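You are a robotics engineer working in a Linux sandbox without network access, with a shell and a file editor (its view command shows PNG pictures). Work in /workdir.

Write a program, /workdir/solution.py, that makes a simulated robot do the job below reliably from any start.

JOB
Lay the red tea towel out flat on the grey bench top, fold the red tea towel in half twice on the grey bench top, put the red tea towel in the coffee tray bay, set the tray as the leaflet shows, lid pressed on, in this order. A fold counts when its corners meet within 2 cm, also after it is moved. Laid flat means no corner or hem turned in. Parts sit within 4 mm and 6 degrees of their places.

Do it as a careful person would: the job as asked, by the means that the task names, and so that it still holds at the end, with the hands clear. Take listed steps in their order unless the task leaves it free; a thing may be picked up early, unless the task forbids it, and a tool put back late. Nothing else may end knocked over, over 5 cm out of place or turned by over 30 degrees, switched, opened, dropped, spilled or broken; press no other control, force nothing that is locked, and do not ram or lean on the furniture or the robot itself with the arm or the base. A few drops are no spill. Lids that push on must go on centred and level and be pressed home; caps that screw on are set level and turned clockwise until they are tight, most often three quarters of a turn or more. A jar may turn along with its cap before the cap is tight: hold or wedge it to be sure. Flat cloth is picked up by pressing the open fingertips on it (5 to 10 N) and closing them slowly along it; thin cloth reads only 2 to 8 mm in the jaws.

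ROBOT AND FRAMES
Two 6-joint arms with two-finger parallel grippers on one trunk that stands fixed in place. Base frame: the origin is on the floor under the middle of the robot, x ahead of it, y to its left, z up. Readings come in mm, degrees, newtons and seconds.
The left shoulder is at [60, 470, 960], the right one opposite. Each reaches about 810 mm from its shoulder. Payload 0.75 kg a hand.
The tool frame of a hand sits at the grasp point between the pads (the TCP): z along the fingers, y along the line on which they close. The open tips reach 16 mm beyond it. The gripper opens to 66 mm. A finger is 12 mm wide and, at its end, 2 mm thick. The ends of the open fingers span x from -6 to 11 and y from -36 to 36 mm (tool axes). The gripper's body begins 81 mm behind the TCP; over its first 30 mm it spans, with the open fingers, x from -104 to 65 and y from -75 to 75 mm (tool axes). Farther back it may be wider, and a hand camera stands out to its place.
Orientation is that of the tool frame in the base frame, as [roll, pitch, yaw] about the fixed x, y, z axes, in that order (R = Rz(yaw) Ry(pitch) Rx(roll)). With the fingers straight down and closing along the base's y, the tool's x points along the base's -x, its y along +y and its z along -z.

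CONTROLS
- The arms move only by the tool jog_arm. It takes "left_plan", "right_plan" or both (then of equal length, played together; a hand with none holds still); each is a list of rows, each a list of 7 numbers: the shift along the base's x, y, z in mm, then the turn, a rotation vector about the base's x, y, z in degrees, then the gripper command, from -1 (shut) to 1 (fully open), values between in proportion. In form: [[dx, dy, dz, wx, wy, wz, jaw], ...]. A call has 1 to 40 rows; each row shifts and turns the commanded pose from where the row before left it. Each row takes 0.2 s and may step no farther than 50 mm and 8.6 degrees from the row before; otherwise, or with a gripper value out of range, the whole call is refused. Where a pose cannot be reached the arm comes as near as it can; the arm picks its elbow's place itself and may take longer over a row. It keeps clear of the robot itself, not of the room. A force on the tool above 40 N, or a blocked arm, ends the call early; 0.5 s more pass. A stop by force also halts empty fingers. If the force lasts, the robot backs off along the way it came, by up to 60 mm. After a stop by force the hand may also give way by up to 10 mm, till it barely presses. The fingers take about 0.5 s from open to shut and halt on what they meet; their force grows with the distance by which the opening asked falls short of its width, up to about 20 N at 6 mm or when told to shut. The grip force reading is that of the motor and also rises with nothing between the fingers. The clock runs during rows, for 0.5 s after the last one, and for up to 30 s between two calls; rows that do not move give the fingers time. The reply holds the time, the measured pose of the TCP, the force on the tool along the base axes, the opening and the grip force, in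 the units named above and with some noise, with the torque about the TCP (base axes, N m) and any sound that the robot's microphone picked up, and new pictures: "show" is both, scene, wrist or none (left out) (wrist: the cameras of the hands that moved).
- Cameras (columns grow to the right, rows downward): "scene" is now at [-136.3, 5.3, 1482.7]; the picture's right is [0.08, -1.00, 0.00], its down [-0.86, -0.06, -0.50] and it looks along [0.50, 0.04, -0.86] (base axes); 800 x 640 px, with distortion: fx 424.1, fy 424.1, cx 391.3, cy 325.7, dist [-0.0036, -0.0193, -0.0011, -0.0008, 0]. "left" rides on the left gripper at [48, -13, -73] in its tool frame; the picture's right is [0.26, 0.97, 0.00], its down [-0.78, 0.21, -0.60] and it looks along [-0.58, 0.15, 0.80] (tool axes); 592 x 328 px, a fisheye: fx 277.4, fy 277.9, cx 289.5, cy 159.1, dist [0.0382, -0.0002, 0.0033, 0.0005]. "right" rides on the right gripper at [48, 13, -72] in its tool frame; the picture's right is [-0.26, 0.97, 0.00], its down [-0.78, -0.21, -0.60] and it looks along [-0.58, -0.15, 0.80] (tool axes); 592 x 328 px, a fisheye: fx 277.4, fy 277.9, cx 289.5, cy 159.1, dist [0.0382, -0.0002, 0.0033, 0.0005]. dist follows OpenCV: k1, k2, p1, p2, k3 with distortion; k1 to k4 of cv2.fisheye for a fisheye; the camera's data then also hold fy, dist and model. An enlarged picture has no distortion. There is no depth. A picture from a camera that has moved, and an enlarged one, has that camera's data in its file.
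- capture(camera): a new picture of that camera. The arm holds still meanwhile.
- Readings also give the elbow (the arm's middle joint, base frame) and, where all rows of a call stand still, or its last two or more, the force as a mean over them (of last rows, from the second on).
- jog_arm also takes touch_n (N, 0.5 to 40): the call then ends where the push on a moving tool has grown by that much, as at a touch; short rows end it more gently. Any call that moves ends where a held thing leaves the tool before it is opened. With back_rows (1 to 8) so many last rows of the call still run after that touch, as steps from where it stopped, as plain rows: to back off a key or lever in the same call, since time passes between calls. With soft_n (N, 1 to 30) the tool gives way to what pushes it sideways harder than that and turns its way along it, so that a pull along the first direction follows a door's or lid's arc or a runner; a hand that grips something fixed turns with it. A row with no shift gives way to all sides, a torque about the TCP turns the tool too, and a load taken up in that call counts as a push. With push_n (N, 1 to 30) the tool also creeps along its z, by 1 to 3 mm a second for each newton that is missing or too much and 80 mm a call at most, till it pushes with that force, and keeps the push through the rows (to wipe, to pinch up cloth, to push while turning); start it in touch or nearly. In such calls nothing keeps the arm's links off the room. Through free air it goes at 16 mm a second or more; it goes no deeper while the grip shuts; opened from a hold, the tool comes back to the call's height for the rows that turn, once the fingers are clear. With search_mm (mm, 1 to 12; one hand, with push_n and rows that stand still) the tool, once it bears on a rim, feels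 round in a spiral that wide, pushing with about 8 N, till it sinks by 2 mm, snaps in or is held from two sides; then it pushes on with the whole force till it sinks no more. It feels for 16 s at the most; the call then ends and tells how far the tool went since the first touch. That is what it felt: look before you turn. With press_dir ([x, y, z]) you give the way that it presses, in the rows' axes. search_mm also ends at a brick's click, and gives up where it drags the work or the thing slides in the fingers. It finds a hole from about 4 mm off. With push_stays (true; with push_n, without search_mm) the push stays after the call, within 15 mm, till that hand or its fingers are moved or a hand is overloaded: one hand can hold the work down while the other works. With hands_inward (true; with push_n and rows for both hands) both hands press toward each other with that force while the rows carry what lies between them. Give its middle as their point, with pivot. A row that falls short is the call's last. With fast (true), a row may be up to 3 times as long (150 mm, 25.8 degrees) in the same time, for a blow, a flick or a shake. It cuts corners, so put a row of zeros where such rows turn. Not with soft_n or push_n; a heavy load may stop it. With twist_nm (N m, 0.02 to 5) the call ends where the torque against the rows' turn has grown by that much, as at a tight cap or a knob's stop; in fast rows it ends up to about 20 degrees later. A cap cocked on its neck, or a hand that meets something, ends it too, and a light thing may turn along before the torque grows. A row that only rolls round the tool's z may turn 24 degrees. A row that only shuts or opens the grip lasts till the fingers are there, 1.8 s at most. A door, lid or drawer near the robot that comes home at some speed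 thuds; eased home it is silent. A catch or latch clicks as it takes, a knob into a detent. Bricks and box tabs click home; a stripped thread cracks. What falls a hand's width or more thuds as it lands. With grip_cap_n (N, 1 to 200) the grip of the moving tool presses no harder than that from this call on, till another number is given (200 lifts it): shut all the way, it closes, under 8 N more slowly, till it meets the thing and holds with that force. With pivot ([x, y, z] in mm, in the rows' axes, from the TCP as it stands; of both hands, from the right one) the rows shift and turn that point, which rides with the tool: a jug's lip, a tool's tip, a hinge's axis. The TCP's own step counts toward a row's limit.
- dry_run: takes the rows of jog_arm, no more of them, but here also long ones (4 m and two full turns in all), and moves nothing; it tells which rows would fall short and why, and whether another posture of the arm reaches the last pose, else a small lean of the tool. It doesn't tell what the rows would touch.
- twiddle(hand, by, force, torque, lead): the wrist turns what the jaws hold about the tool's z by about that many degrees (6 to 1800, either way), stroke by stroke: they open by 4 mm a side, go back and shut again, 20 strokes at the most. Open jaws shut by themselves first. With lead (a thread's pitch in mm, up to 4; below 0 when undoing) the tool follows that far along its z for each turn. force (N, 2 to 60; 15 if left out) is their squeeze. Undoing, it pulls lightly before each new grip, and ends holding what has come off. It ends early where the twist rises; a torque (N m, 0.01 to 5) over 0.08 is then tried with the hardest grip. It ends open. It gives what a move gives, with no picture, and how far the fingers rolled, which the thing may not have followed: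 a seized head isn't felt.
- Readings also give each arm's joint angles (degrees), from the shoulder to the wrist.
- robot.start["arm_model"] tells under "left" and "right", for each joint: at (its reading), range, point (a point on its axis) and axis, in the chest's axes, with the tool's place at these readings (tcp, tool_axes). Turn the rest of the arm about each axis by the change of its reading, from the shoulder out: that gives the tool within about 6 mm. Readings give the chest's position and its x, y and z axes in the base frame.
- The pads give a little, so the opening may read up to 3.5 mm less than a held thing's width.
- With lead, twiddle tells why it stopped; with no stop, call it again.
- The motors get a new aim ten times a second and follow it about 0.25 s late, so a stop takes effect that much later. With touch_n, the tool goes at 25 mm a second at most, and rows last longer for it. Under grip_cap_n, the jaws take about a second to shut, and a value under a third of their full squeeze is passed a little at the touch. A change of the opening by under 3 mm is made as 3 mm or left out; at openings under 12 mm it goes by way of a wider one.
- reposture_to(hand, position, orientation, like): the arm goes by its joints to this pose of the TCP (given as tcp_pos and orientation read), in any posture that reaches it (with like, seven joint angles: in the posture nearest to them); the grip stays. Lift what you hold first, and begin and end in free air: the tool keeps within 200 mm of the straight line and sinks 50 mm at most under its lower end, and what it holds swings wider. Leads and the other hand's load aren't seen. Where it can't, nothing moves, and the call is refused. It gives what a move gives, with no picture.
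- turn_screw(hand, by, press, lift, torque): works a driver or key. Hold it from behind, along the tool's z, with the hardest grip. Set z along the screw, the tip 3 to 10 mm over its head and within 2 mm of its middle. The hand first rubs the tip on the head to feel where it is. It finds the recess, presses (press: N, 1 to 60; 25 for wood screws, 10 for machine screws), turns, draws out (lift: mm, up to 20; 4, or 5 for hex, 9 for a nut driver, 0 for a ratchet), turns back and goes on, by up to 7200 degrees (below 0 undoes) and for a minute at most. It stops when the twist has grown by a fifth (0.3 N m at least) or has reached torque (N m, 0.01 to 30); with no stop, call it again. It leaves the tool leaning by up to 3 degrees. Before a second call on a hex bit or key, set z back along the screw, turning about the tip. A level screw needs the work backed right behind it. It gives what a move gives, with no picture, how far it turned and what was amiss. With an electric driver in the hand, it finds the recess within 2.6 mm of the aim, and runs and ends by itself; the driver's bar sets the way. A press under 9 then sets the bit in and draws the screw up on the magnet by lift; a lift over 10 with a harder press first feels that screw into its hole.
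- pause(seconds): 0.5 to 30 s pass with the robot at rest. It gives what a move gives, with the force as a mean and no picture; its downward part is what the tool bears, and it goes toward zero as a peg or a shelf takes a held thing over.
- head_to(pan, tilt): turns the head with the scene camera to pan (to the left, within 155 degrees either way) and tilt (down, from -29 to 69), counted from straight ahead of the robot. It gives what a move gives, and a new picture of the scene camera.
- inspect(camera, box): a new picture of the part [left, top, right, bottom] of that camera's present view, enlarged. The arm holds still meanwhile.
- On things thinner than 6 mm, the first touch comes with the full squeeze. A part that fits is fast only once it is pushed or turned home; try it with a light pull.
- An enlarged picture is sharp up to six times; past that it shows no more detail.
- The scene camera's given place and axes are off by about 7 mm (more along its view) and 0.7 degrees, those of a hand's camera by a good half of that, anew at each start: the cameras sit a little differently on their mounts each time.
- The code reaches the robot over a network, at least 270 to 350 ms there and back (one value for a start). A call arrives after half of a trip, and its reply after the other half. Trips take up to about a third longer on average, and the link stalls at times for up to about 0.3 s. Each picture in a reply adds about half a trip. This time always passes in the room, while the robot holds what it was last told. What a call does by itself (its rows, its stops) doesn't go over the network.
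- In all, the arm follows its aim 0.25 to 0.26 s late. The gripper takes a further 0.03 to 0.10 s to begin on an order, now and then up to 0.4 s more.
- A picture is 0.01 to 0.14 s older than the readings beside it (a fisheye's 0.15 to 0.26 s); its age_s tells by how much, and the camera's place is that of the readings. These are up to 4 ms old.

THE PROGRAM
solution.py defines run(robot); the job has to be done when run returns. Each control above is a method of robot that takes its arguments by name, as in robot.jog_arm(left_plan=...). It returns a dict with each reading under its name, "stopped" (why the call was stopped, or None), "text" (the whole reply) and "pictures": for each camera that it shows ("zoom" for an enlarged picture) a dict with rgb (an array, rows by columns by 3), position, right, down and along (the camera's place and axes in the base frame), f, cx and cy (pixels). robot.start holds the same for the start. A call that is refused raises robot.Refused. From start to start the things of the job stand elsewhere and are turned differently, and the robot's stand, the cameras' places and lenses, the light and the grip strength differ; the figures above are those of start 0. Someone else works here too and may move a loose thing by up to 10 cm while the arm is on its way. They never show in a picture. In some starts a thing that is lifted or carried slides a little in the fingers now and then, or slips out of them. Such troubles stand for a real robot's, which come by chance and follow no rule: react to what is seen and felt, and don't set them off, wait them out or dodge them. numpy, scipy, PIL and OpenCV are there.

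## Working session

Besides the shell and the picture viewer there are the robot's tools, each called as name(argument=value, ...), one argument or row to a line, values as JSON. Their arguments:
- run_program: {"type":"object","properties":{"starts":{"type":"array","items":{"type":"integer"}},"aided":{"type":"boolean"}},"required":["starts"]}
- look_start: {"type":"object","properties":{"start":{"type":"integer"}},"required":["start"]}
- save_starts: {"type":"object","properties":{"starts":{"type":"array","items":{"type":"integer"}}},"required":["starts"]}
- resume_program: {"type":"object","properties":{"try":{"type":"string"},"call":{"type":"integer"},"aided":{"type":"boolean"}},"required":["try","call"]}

Start 0 reads:
clock: 0.0
left_tcp_pos: [373.7, 303.8, 1013.9]
left_orientation: [179.4, -1.0, 179.9]
left_ft_force: [0.1, -0.3, 0.4]
left_torque: [-0.01, -0.01, 0.03]
left_gripper_width: 65.9
left_grasp_force: 0.0
left_joint angles: [27.9, 0.6, 0.0, 98.2, 0.0, 82.5, 27.8]
left_elbow: [115.0, 441.0, 1259.1]
right_tcp_pos: [386.2, -628.3, 1030.5]
right_orientation: [179.3, -1.4, 179.9]
right_ft_force: [0.0, -0.2, -0.2]
right_torque: [0.0, 0.03, 0.01]
right_gripper_width: 65.9
right_grasp_force: 0.1
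right_joint angles: [-25.9, 1.9, 0.0, 93.4, 0.0, 86.3, -25.8]
right_elbow: [122.0, -499.9, 1258.0]
chest position: [-0.0, 0.0, 960.1]
chest axes: [[1.0, 0.0, 0.0], [0.0, 1.0, 0.0], [0.0, 0.0, 1.0]]
head pan, tilt: [4.3, 59.8]
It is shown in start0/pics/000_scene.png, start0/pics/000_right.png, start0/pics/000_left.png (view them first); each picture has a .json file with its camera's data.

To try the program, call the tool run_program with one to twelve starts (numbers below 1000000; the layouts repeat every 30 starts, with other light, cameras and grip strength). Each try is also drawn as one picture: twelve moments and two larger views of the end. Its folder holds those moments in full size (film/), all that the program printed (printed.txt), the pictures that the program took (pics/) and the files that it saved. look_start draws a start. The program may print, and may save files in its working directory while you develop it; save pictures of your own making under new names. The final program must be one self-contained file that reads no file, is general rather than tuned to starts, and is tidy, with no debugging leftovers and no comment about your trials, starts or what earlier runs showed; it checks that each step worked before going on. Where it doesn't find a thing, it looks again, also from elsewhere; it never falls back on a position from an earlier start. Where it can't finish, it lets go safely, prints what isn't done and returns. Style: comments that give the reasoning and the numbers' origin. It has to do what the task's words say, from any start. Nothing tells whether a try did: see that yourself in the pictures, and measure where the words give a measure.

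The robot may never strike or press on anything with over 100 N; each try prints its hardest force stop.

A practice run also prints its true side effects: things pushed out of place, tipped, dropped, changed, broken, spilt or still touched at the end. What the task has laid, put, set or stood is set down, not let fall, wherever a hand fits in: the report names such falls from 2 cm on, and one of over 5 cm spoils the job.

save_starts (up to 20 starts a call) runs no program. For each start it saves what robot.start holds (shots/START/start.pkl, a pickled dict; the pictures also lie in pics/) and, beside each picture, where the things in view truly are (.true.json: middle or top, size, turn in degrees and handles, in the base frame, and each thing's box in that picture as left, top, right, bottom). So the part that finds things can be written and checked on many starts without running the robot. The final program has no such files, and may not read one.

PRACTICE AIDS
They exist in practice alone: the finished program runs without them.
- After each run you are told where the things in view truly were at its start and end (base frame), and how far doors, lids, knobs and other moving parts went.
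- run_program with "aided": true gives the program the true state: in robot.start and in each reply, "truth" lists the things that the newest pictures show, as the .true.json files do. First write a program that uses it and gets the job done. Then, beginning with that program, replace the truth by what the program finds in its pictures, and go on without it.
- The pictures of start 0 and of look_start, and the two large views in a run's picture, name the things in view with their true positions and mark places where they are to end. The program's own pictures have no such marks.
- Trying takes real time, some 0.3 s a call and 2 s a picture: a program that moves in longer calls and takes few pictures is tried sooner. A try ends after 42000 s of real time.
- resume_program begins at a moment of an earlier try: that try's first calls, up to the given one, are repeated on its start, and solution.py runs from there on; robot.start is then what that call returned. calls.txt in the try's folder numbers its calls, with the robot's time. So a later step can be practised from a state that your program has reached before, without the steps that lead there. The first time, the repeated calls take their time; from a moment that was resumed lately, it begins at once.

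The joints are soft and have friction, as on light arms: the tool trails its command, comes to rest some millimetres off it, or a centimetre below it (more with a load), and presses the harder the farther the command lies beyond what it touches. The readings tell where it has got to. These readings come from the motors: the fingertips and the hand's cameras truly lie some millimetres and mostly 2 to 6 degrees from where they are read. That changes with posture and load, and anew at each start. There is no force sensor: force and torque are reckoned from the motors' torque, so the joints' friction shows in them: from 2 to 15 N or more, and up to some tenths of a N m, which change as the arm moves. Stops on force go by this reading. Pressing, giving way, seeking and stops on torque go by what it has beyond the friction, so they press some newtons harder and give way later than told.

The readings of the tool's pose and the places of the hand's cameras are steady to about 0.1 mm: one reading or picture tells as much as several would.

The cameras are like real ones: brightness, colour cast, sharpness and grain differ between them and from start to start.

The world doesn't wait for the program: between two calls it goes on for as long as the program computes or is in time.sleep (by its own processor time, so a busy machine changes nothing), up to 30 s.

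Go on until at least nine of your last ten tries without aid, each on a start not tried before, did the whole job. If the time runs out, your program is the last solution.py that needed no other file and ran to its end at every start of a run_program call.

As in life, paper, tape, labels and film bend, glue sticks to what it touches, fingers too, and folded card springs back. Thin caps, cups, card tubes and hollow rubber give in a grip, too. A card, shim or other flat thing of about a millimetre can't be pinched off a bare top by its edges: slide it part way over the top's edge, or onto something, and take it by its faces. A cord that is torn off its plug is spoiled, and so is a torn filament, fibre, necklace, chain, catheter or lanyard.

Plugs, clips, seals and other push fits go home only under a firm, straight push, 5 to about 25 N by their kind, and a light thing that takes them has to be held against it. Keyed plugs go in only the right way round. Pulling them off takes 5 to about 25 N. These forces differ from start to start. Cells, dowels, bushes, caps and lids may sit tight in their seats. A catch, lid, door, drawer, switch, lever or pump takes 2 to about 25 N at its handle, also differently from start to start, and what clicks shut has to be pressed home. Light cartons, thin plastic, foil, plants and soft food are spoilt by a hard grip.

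```bash
cd /workdir && ls -laR . | head -50 && for f in start0/pics/*.json; do echo $f; cat $f; echo; done; nproc; free -g; python3 -c "import cv2, scipy, numpy; print(cv2.__version__, scipy.__version__, numpy.__version__)"
```

```text
.:
total 16
drwxr-xr-x  4 agent agent 4096 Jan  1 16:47 .
drwxr-xr-x 22 root  root  4096 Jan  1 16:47 ..
drwxr-xr-x  2 agent agent 4096 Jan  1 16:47 pics
drwxr-xr-x  3 agent agent 4096 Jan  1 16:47 start0

./pics:
total 8
drwxr-xr-x 2 agent agent 4096 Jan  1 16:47 .
drwxr-xr-x 4 agent agent 4096 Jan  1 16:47 ..

./start0:
total 12
drwxr-xr-x 3 agent agent 4096 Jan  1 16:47 .
drwxr-xr-x 4 agent agent 4096 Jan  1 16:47 ..
drwxr-xr-x 2 agent agent 4096 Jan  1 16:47 pics

./start0/pics:
total 1168
drwxr-xr-x 2 agent agent   4096 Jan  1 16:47 .
drwxr-xr-x 3 agent agent   4096 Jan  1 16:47 ..
-rw-r--r-- 1 agent agent    270 Jan  1  1970 000_left.json
-rw-r--r-- 1 agent agent 284963 Jan  1  1970 000_left.png
-rw-r--r-- 1 agent agent    273 Jan  1  1970 000_right.json
-rw-r--r-- 1 agent agent 306240 Jan  1  1970 000_right.png
-rw-r--r-- 1 agent agent    275 Jan  1  1970 000_scene.json
-rw-r--r-- 1 agent agent 581525 Jan  1  1970 000_scene.png
start0/pics/000_left.json
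{"position": [327.1, 290.8, 1086.7], "right": [-0.2543, 0.967, 0.0136], "down": [0.7875, 0.1989, 0.5833], "along": [0.5614, 0.159, -0.8121], "f": 277.4, "cx": 289.5, "cy": 159.1, "fy": 277.9, "dist": [0.0382, -0.0002, 0.0033, 0.0005], "model": "fisheye", "age_s": 0.206}
start0/pics/000_right.json
{"position": [340.8, -616.9, 1104.6], "right": [0.2582, 0.9661, 0.0038], "down": [0.7906, -0.2135, 0.574], "along": [0.5553, -0.1452, -0.8188], "f": 277.4, "cx": 289.5, "cy": 159.1, "fy": 277.9, "dist": [0.0382, -0.0002, 0.0033, 0.0005], "model": "fisheye", "age_s": 0.191}
start0/pics/000_scene.json
{"position": [-136.3, 5.3, 1482.7], "right": [0.0751, -0.9972, 0.0], "down": [-0.8622, -0.0649, -0.5024], "along": [0.501, 0.0377, -0.8646], "f": 424.1, "cx": 391.3, "cy": 325.7, "fy": 424.1, "dist": [-0.0036, -0.0193, -0.0011, -0.0008, 0], "model": "radial", "age_s": 0.014}
2
               total        used        free      shared  buff/cache   available
Mem:               3           0           3           0           0           3
Swap:              0           0           0
4.12.0 1.16.1 2.3.5
```

View /workdir/start0/pics/000_scene.png

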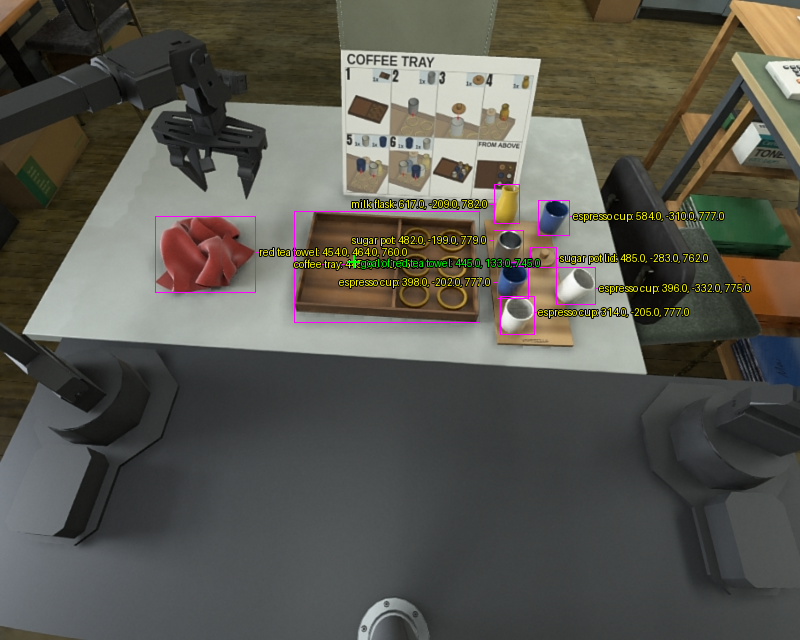

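View /workdir/start0/pics/000_right.png

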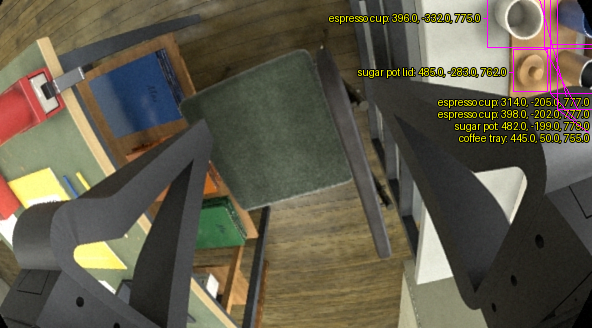

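View /workdir/start0/pics/000_left.png

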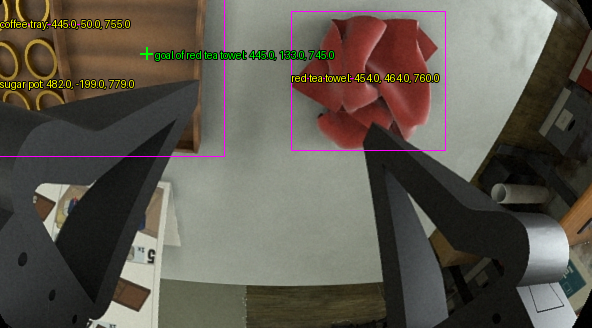

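save_starts(
  starts=[0,1,2,3,4,5,6,7,8,9,10,11,12,13,14,15,16,17,18,19],
)

```text
shots/0: start.pkl, pics/000_scene.true.json, pics/000_right.true.json, pics/000_left.true.json
shots/1: start.pkl, pics/000_scene.true.json, pics/000_right.true.json, pics/000_left.true.json
shots/2: start.pkl, pics/000_scene.true.json, pics/000_right.true.json, pics/000_left.true.json
shots/3: start.pkl, pics/000_scene.true.json, pics/000_right.true.json, pics/000_left.true.json
shots/4: start.pkl, pics/000_scene.true.json, pics/000_right.true.json, pics/000_left.true.json
shots/5: start.pkl, pics/000_scene.true.json, pics/000_right.true.json, pics/000_left.true.json
shots/6: start.pkl, pics/000_scene.true.json, pics/000_right.true.json, pics/000_left.true.json
shots/7: start.pkl, pics/000_scene.true.json, pics/000_right.true.json, pics/000_left.true.json
shots/8: start.pkl, pics/000_scene.true.json, pics/000_right.true.json, pics/000_left.true.json
shots/9: start.pkl, pics/000_scene.true.json, pics/000_right.true.json, pics/000_left.true.json
shots/10: start.pkl, pics/000_scene.true.json, pics/000_right.true.json, pics/000_left.true.json
shots/11: start.pkl, pics/000_scene.true.json, pics/000_right.true.json, pics/000_left.true.json
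shots/12: start.pkl, pics/000_scene.true.json, pics/000_right.true.json, pics/000_left.true.json
shots/13: start.pkl, pics/000_scene.true.json, pics/000_right.true.json, pics/000_left.true.json
shots/14: start.pkl, pics/000_scene.true.json, pics/000_right.true.json, pics/000_left.true.json
shots/15: start.pkl, pics/000_scene.true.json, pics/000_right.true.json, pics/000_left.true.json
shots/16: start.pkl, pics/000_scene.true.json, pics/000_right.true.json, pics/000_left.true.json
shots/17: start.pkl, pics/000_scene.true.json, pics/000_right.true.json, pics/000_left.true.json
shots/18: start.pkl, pics/000_scene.true.json, pics/000_right.true.json, pics/000_left.true.json
shots/19: start.pkl, pics/000_scene.true.json, pics/000_right.true.json, pics/000_left.true.json
```

```bash
cd /workdir && ls -R shots/0; cat shots/0/pics/000_scene.true.json; python3 -c "
import pickle
d=pickle.load(open('shots/0/start.pkl','rb'))
for k,v in d.items():
    if k=='pictures':
        for kk,vv in v.items(): print(kk,{a:(b if a!='rgb' else b.shape) for a,b in vv.items()})
    else: print(k,':',v)
"; pip list 2>/dev/null
```

```text
shots/0:
pics
start.pkl

shots/0/pics:
000_left.json
000_left.png
000_left.true.json
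000_right.json
000_right.png
000_right.true.json
000_scene.json
000_scene.png
000_scene.true.json
{"time_s": 0.0, "things": [{"name": "red tea towel", "centre": [454.0, 464.0, 760.0], "corners": [[521.0, 536.0, 767.0], [369.0, 550.0, 741.0], [368.0, 385.0, 747.0], [540.0, 422.0, 748.0]], "top_z": 806.0, "own_corners": [[468.0, 531.0, 741.0], [540.0, 422.0, 748.0], [477.0, 410.0, 784.0], [369.0, 550.0, 741.0]], "lies_open": 0.27, "box": [155, 216, 255, 292]}, {"name": "grey bench top", "top": [625.0, 160.0, 740.0], "size": [1230.0, 790.0], "yaw": -90.0}, {"name": "coffee tray bay", "top": [445.0, 133.0, 745.0], "size": [186.0, 240.0], "yaw": -90.0}, {"name": "espresso cup", "centre": [314.0, -205.0, 777.0], "size": [54.0, 53.0, 58.0], "yaw": -88.0, "tilt": 0, "foot_top_z": [748.0, 806.0], "box": [500, 296, 534, 334]}, {"name": "espresso cup", "centre": [398.0, -202.0, 777.0], "size": [54.0, 53.0, 58.0], "yaw": -88.0, "tilt": 0, "foot_top_z": [748.0, 806.0], "box": [497, 262, 528, 298]}, {"name": "espresso cup", "centre": [584.0, -310.0, 777.0], "size": [54.0, 53.0, 58.0], "yaw": 0.0, "tilt": 0, "foot_top_z": [748.0, 806.0], "box": [538, 200, 569, 235]}, {"name": "espresso cup", "centre": [396.0, -332.0, 775.0], "size": [54.0, 53.0, 58.0], "yaw": -52.0, "tilt": 19, "foot_top_z": [735.0, 814.0], "box": [556, 267, 595, 304]}, {"name": "sugar pot", "centre": [482.0, -199.0, 779.0], "size": [51.0, 50.0, 62.0], "yaw": -88.0, "tilt": 0, "foot_top_z": [748.0, 810.0], "box": [493, 230, 523, 266]}, {"name": "milk flask", "centre": [617.0, -209.0, 782.0], "size": [49.0, 48.0, 75.0], "yaw": -23.0, "tilt": 16, "foot_top_z": [737.0, 827.0], "box": [494, 184, 519, 223]}, {"name": "sugar pot lid", "centre": [485.0, -283.0, 762.0], "size": [53.0, 53.0, 29.0], "yaw": -88.0, "tilt": 0, "foot_top_z":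 [748.0, 777.0], "box": [530, 247, 556, 267]}, {"name": "coffee tray", "centre": [445.0, 50.0, 755.0], "size": [370.0, 256.0, 30.0], "yaw": -90.0, "tilt": 0, "foot_top_z": [740.0, 770.0], "box": [294, 211, 479, 322]}]}stopped : None
text : clock: 0.0
left_tcp_pos: [373.7, 303.8, 1013.9]
left_orientation: [179.4, -1.0, 179.9]
left_ft_force: [0.1, -0.3, 0.4]
left_torque: [-0.01, -0.01, 0.03]
left_gripper_width: 65.9
left_grasp_force: 0.0
left_joint angles: [27.9, 0.6, 0.0, 98.2, 0.0, 82.5, 27.8]
left_elbow: [115.0, 441.0, 1259.1]
right_tcp_pos: [386.2, -628.3, 1030.5]
right_orientation: [179.3, -1.4, 179.9]
right_ft_force: [0.0, -0.2, -0.2]
right_torque: [0.0, 0.03, 0.01]
right_gripper_width: 65.9
right_grasp_force: 0.1
right_joint angles: [-25.9, 1.9, 0.0, 93.4, 0.0, 86.3, -25.8]
right_elbow: [122.0, -499.9, 1258.0]
chest position: [-0.0, 0.0, 960.1]
chest axes: [[1.0, 0.0, 0.0], [0.0, 1.0, 0.0], [0.0, 0.0, 1.0]]
head pan, tilt: [4.3, 59.8]
clock : 0.0
left_tcp_pos : [373.7, 303.8, 1013.9]
left_orientation : [179.4, -1.0, 179.9]
left_ft_force : [0.1, -0.3, 0.4]
left_torque : [-0.01, -0.01, 0.03]
left_gripper_width : 65.9
left_grasp_force : 0.0
left_joint angles : [27.9, 0.6, 0.0, 98.2, 0.0, 82.5, 27.8]
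left_elbow : [115.0, 441.0, 1259.1]
right_tcp_pos : [386.2, -628.3, 1030.5]
right_orientation : [179.3, -1.4, 179.9]
right_ft_force : [0.0, -0.2, -0.2]
right_torque : [0.0, 0.03, 0.01]
right_gripper_width : 65.9
right_grasp_force : 0.1
right_joint angles : [-25.9, 1.9, 0.0, 93.4, 0.0, 86.3, -25.8]
right_elbow : [122.0, -499.9, 1258.0]
chest position : [-0.0, 0.0, 960.1]
chest axes : [[1.0, 0.0, 0.0], [0.0, 1.0, 0.0], [0.0, 0.0, 1.0]]
head pan, tilt : [4.3, 59.8]
scene {'position': array([-136.3,    5.3, 1482.7]), 'right': array([ 0.0751, -0.9972,  0.    ]), 'down': array([-0.8622, -0.0649, -0.5024]), 'along': array([ 0.501 ,  0.0377, -0.8646]), 'f': 424.1, 'cx': 391.3, 'cy': 325.7, 'fy': 424.1, 'dist': array([-0.0036, -0.0193, -0.0011, -0.0008,  0.    ]), 'model': 'radial', 'age_s': 0.014, 'rgb': (640, 800, 3)}
right {'position': array([ 340.8, -616.9, 1104.6]), 'right': array([0.2582, 0.9661, 0.0038]), 'down': array([ 0.7906, -0.2135,  0.574 ]), 'along': array([ 0.5553, -0.1452, -0.8188]), 'f': 277.4, 'cx': 289.5, 'cy': 159.1, 'fy': 277.9, 'dist': array([ 0.0382, -0.0002,  0.0033,  0.0005]), 'model': 'fisheye', 'age_s': 0.191, 'rgb': (328, 592, 3)}
left {'position': array([ 327.1,  290.8, 1086.7]), 'right': array([-0.2543,  0.967 ,  0.0136]), 'down': array([0.7875, 0.1989, 0.5833]), 'along': array([ 0.5614,  0.159 , -0.8121]), 'f': 277.4, 'cx': 289.5, 'cy': 159.1, 'fy': 277.9, 'dist': array([ 0.0382, -0.0002,  0.0033,  0.0005]), 'model': 'fisheye', 'age_s': 0.206, 'rgb': (328, 592, 3)}
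arm_model : {'left': {'at': [27.9, 0.61, 0.0, 98.16, 0.02, 82.46, 27.75], 'range': [[-175.0, 175.0], [-104.0, 70.0], [0.0, 0.0], [2.0, 178.0], [-175.0, 175.0], [-105.0, 126.0], [-175.0, 175.0]], 'point': [[60.0, 470.0, -48.0], [60.0, 470.0, 0.0], [60.0, 470.0, 0.0], [115.4, 440.7, 299.4], [290.1, 348.2, 268.9], [377.5, 301.9, 253.6], [375.5, 302.9, 148.9]], 'axis': [[0.0, 0.0, -1.0], [0.4679, 0.8838, 0.0], [0.0, 0.0, 0.0], [0.4679, 0.8838, 0.0], [-0.8735, 0.4624, 0.1524], [0.4679, 0.8838, -0.0003], [0.019, -0.0098, 0.9998]], 'slides': [False, False, False, False, False, False, False], 'tcp': [373.7, 303.9, 53.9], 'tool_axes': [[-0.9998, 0.0016, 0.0182], [0.0018, 1.0, 0.0097], [-0.0182, 0.0098, -0.9998]]}, 'right': {'at': [-25.87, 1.89, 0.0, 93.39, -0.03, 86.33, -25.77], 'range': [[-175.0, 175.0], [-104.0, 70.0], [0.0, 0.0], [2.0, 178.0], [-175.0, 175.0], [-105.0, 126.0], [-175.0, 175.0]], 'point': [[60.0, -470.0, -48.1], [60.0, -470.0, 0.0], [60.0, -470.0, 0.0], [122.5, -500.3, 297.9], [301.7, -587.2, 279.5], [391.3, -630.6, 270.2], [388.6, -629.4, 165.5]], 'axis': [[0.0, 0.0, 1.0], [0.4363, 0.8998, 0.0], [0.0, 0.0, 0.0], [0.4363, 0.8998, 0.0], [0.896, -0.4344, -0.0921], [0.4362, 0.8998, -0.0004], [-0.0255, 0.0119, -0.9996]], 'slides': [False, False, False, False, False, False, False], 'tcp': [386.2, -628.2, 70.6], 'tool_axes': [[-0.9997, 0.0023, 0.0247], [0.0026, 0.9999, 0.0118], [-0.0247, 0.0119, -0.9996]]}}
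```

```bash
cd /workdir && mkdir -p tmp && cat > tmp/mont.py <<'E'
import sys,cv2,numpy as np
def mont(ims,cols,w=None):
    if w: ims=[cv2.resize(i,(w,int(i.shape[0]*w/i.shape[1])),interpolation=cv2.INTER_AREA) for i in ims]
    h=max(i.shape[0] for i in ims); w=max(i.shape[1] for i in ims)
    rows=(len(ims)+cols-1)//cols
    o=np.zeros((rows*h,cols*w,3),np.uint8)
    for k,i in enumerate(ims):
        r,c=divmod(k,cols); o[r*h:r*h+i.shape[0],c*w:c*w+i.shape[1]]=i
    return o
if __name__=='__main__':
    out,cols,w=sys.argv[1],int(sys.argv[2]),int(sys.argv[3])
    ims=[]
    for f in sys.argv[4:]:
        i=cv2.imread(f); cv2.putText(i,f.split('/')[-1][:-4],(5,18),0,0.6,(0,255,255),2); ims.append(i)
    cv2.imwrite(out,mont(ims,cols,w or None))
E
python3 -c "
import sys; sys.path.insert(0,'tmp')
from mont import *
for b in (0,1):
    ims=[cv2.imread(f'shots/{s}/pics/000_scene.png')[:450] for s in range(b*10,b*10+10)]
    for k,i in enumerate(ims): cv2.putText(i,str(b*10+k),(5,30),0,1,(0,255,255),2)
    cv2.imwrite(f'tmp/m{b}.png',mont(ims,3,640))
"
```

```text
(no output)
```

View /workdir/tmp/m0.png

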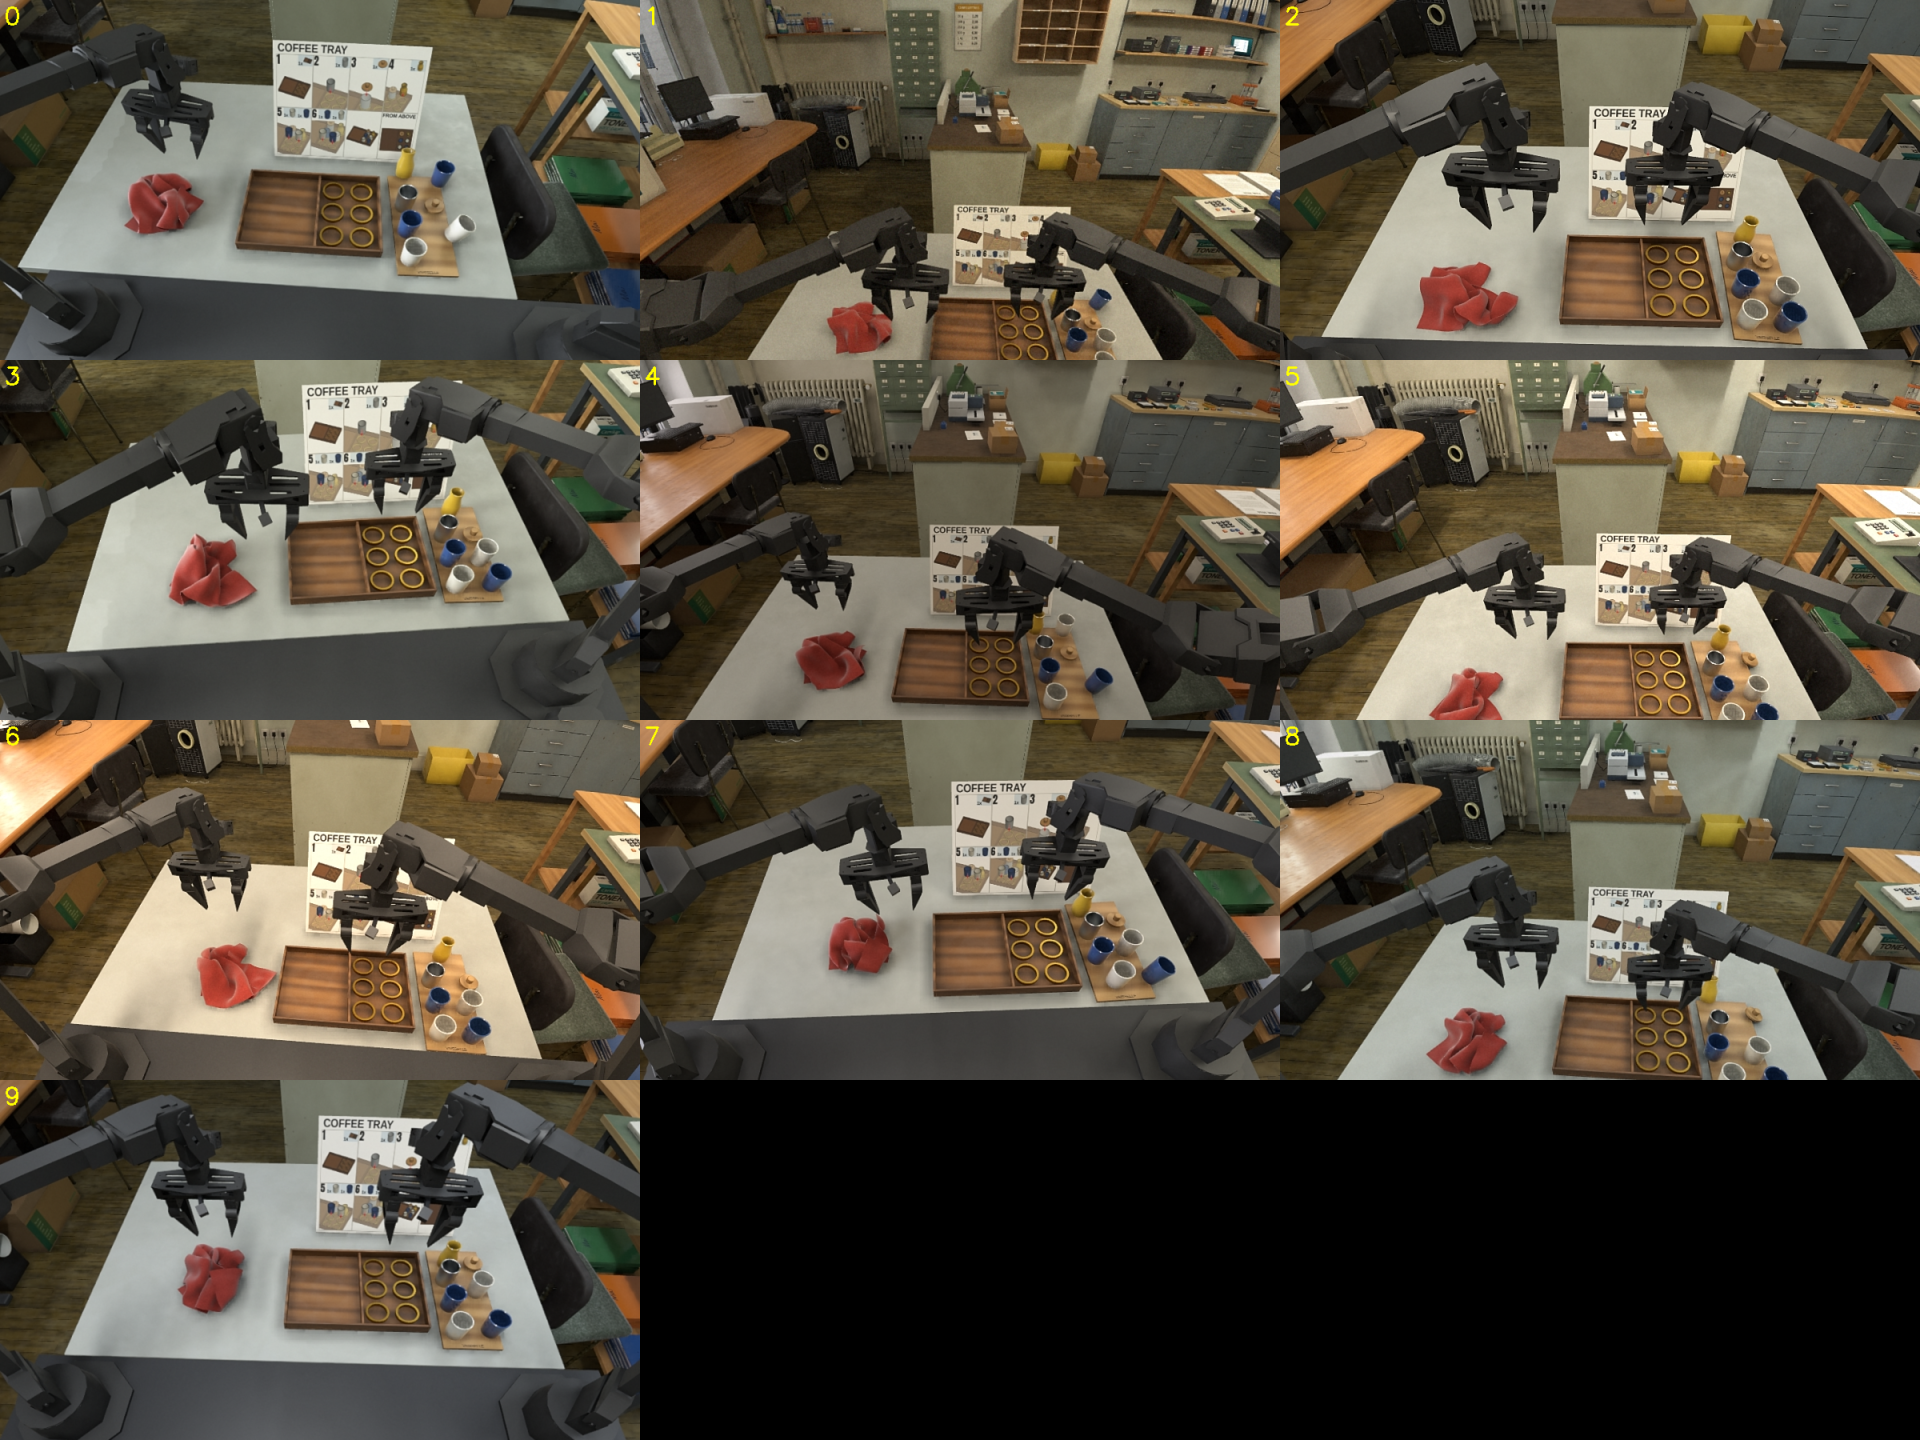

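View /workdir/tmp/m1.png

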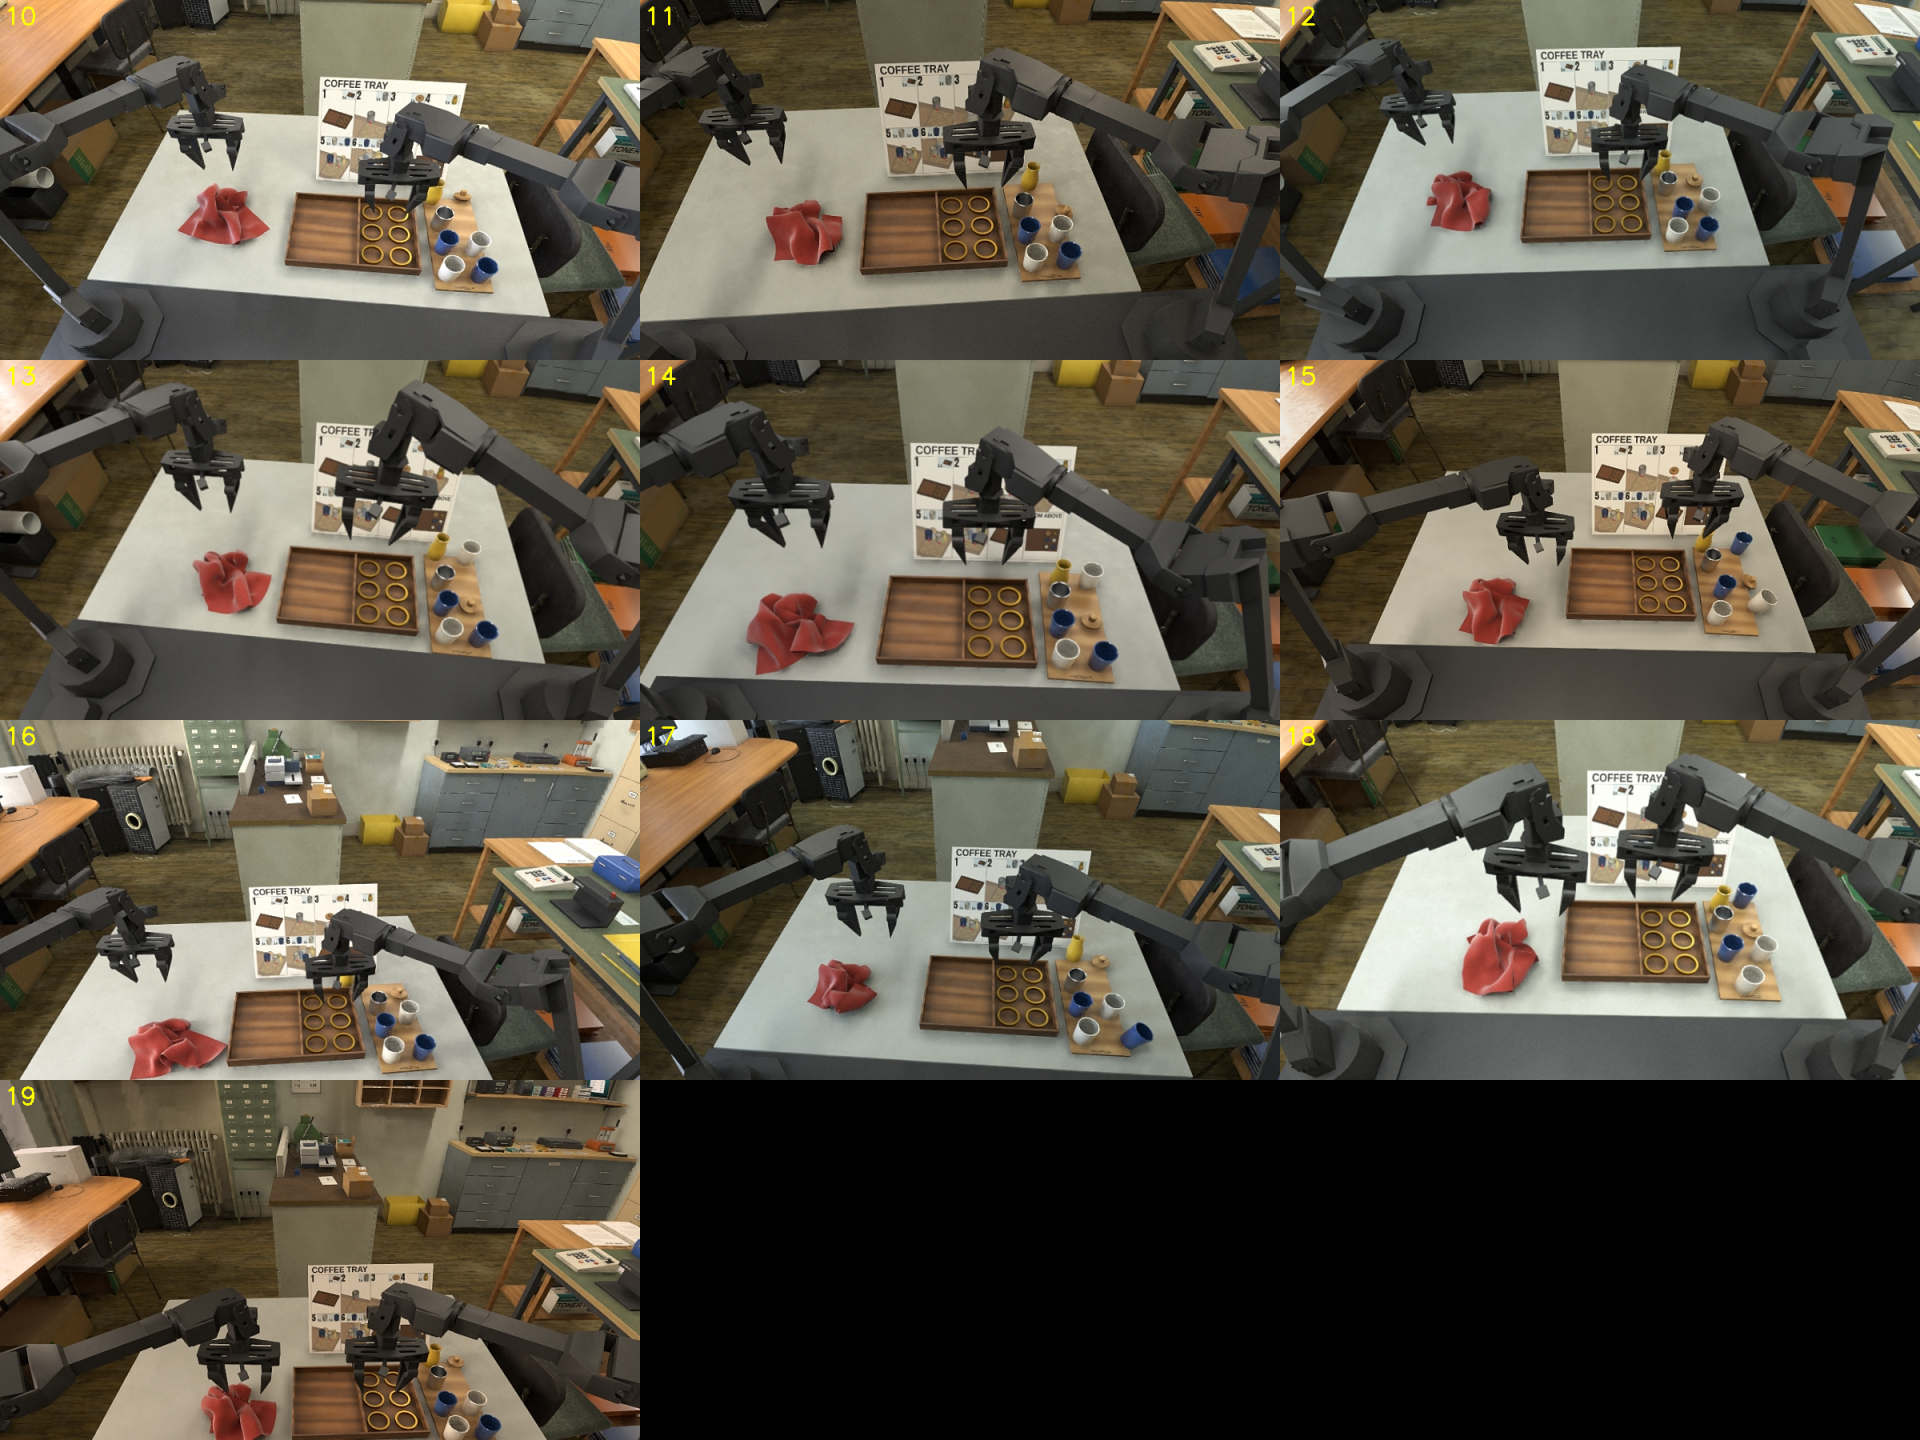

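save_starts(
  starts=[20,21,22,23,24,25,26,27,28,29,30,31,32,33,34,35,36,37,38,39],
)

```text
shots/20: start.pkl, pics/000_scene.true.json, pics/000_right.true.json, pics/000_left.true.json
shots/21: start.pkl, pics/000_scene.true.json, pics/000_right.true.json, pics/000_left.true.json
shots/22: start.pkl, pics/000_scene.true.json, pics/000_right.true.json, pics/000_left.true.json
shots/23: start.pkl, pics/000_scene.true.json, pics/000_right.true.json, pics/000_left.true.json
shots/24: start.pkl, pics/000_scene.true.json, pics/000_right.true.json, pics/000_left.true.json
shots/25: start.pkl, pics/000_scene.true.json, pics/000_right.true.json, pics/000_left.true.json
shots/26: start.pkl, pics/000_scene.true.json, pics/000_right.true.json, pics/000_left.true.json
shots/27: start.pkl, pics/000_scene.true.json, pics/000_right.true.json, pics/000_left.true.json
shots/28: start.pkl, pics/000_scene.true.json, pics/000_right.true.json, pics/000_left.true.json
shots/29: start.pkl, pics/000_scene.true.json, pics/000_right.true.json, pics/000_left.true.json
shots/30: start.pkl, pics/000_scene.true.json, pics/000_right.true.json, pics/000_left.true.json
shots/31: start.pkl, pics/000_scene.true.json, pics/000_right.true.json, pics/000_left.true.json
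shots/32: start.pkl, pics/000_scene.true.json, pics/000_right.true.json, pics/000_left.true.json
shots/33: start.pkl, pics/000_scene.true.json, pics/000_right.true.json, pics/000_left.true.json
shots/34: start.pkl, pics/000_scene.true.json, pics/000_right.true.json, pics/000_left.true.json
shots/35: start.pkl, pics/000_scene.true.json, pics/000_right.true.json, pics/000_left.true.json
shots/36: start.pkl, pics/000_scene.true.json, pics/000_right.true.json, pics/000_left.true.json
shots/37: start.pkl, pics/000_scene.true.json, pics/000_right.true.json, pics/000_left.true.json
shots/38: start.pkl, pics/000_scene.true.json, pics/000_right.true.json, pics/000_left.true.json
shots/39: start.pkl, pics/000_scene.true.json, pics/000_right.true.json, pics/000_left.true.json
```

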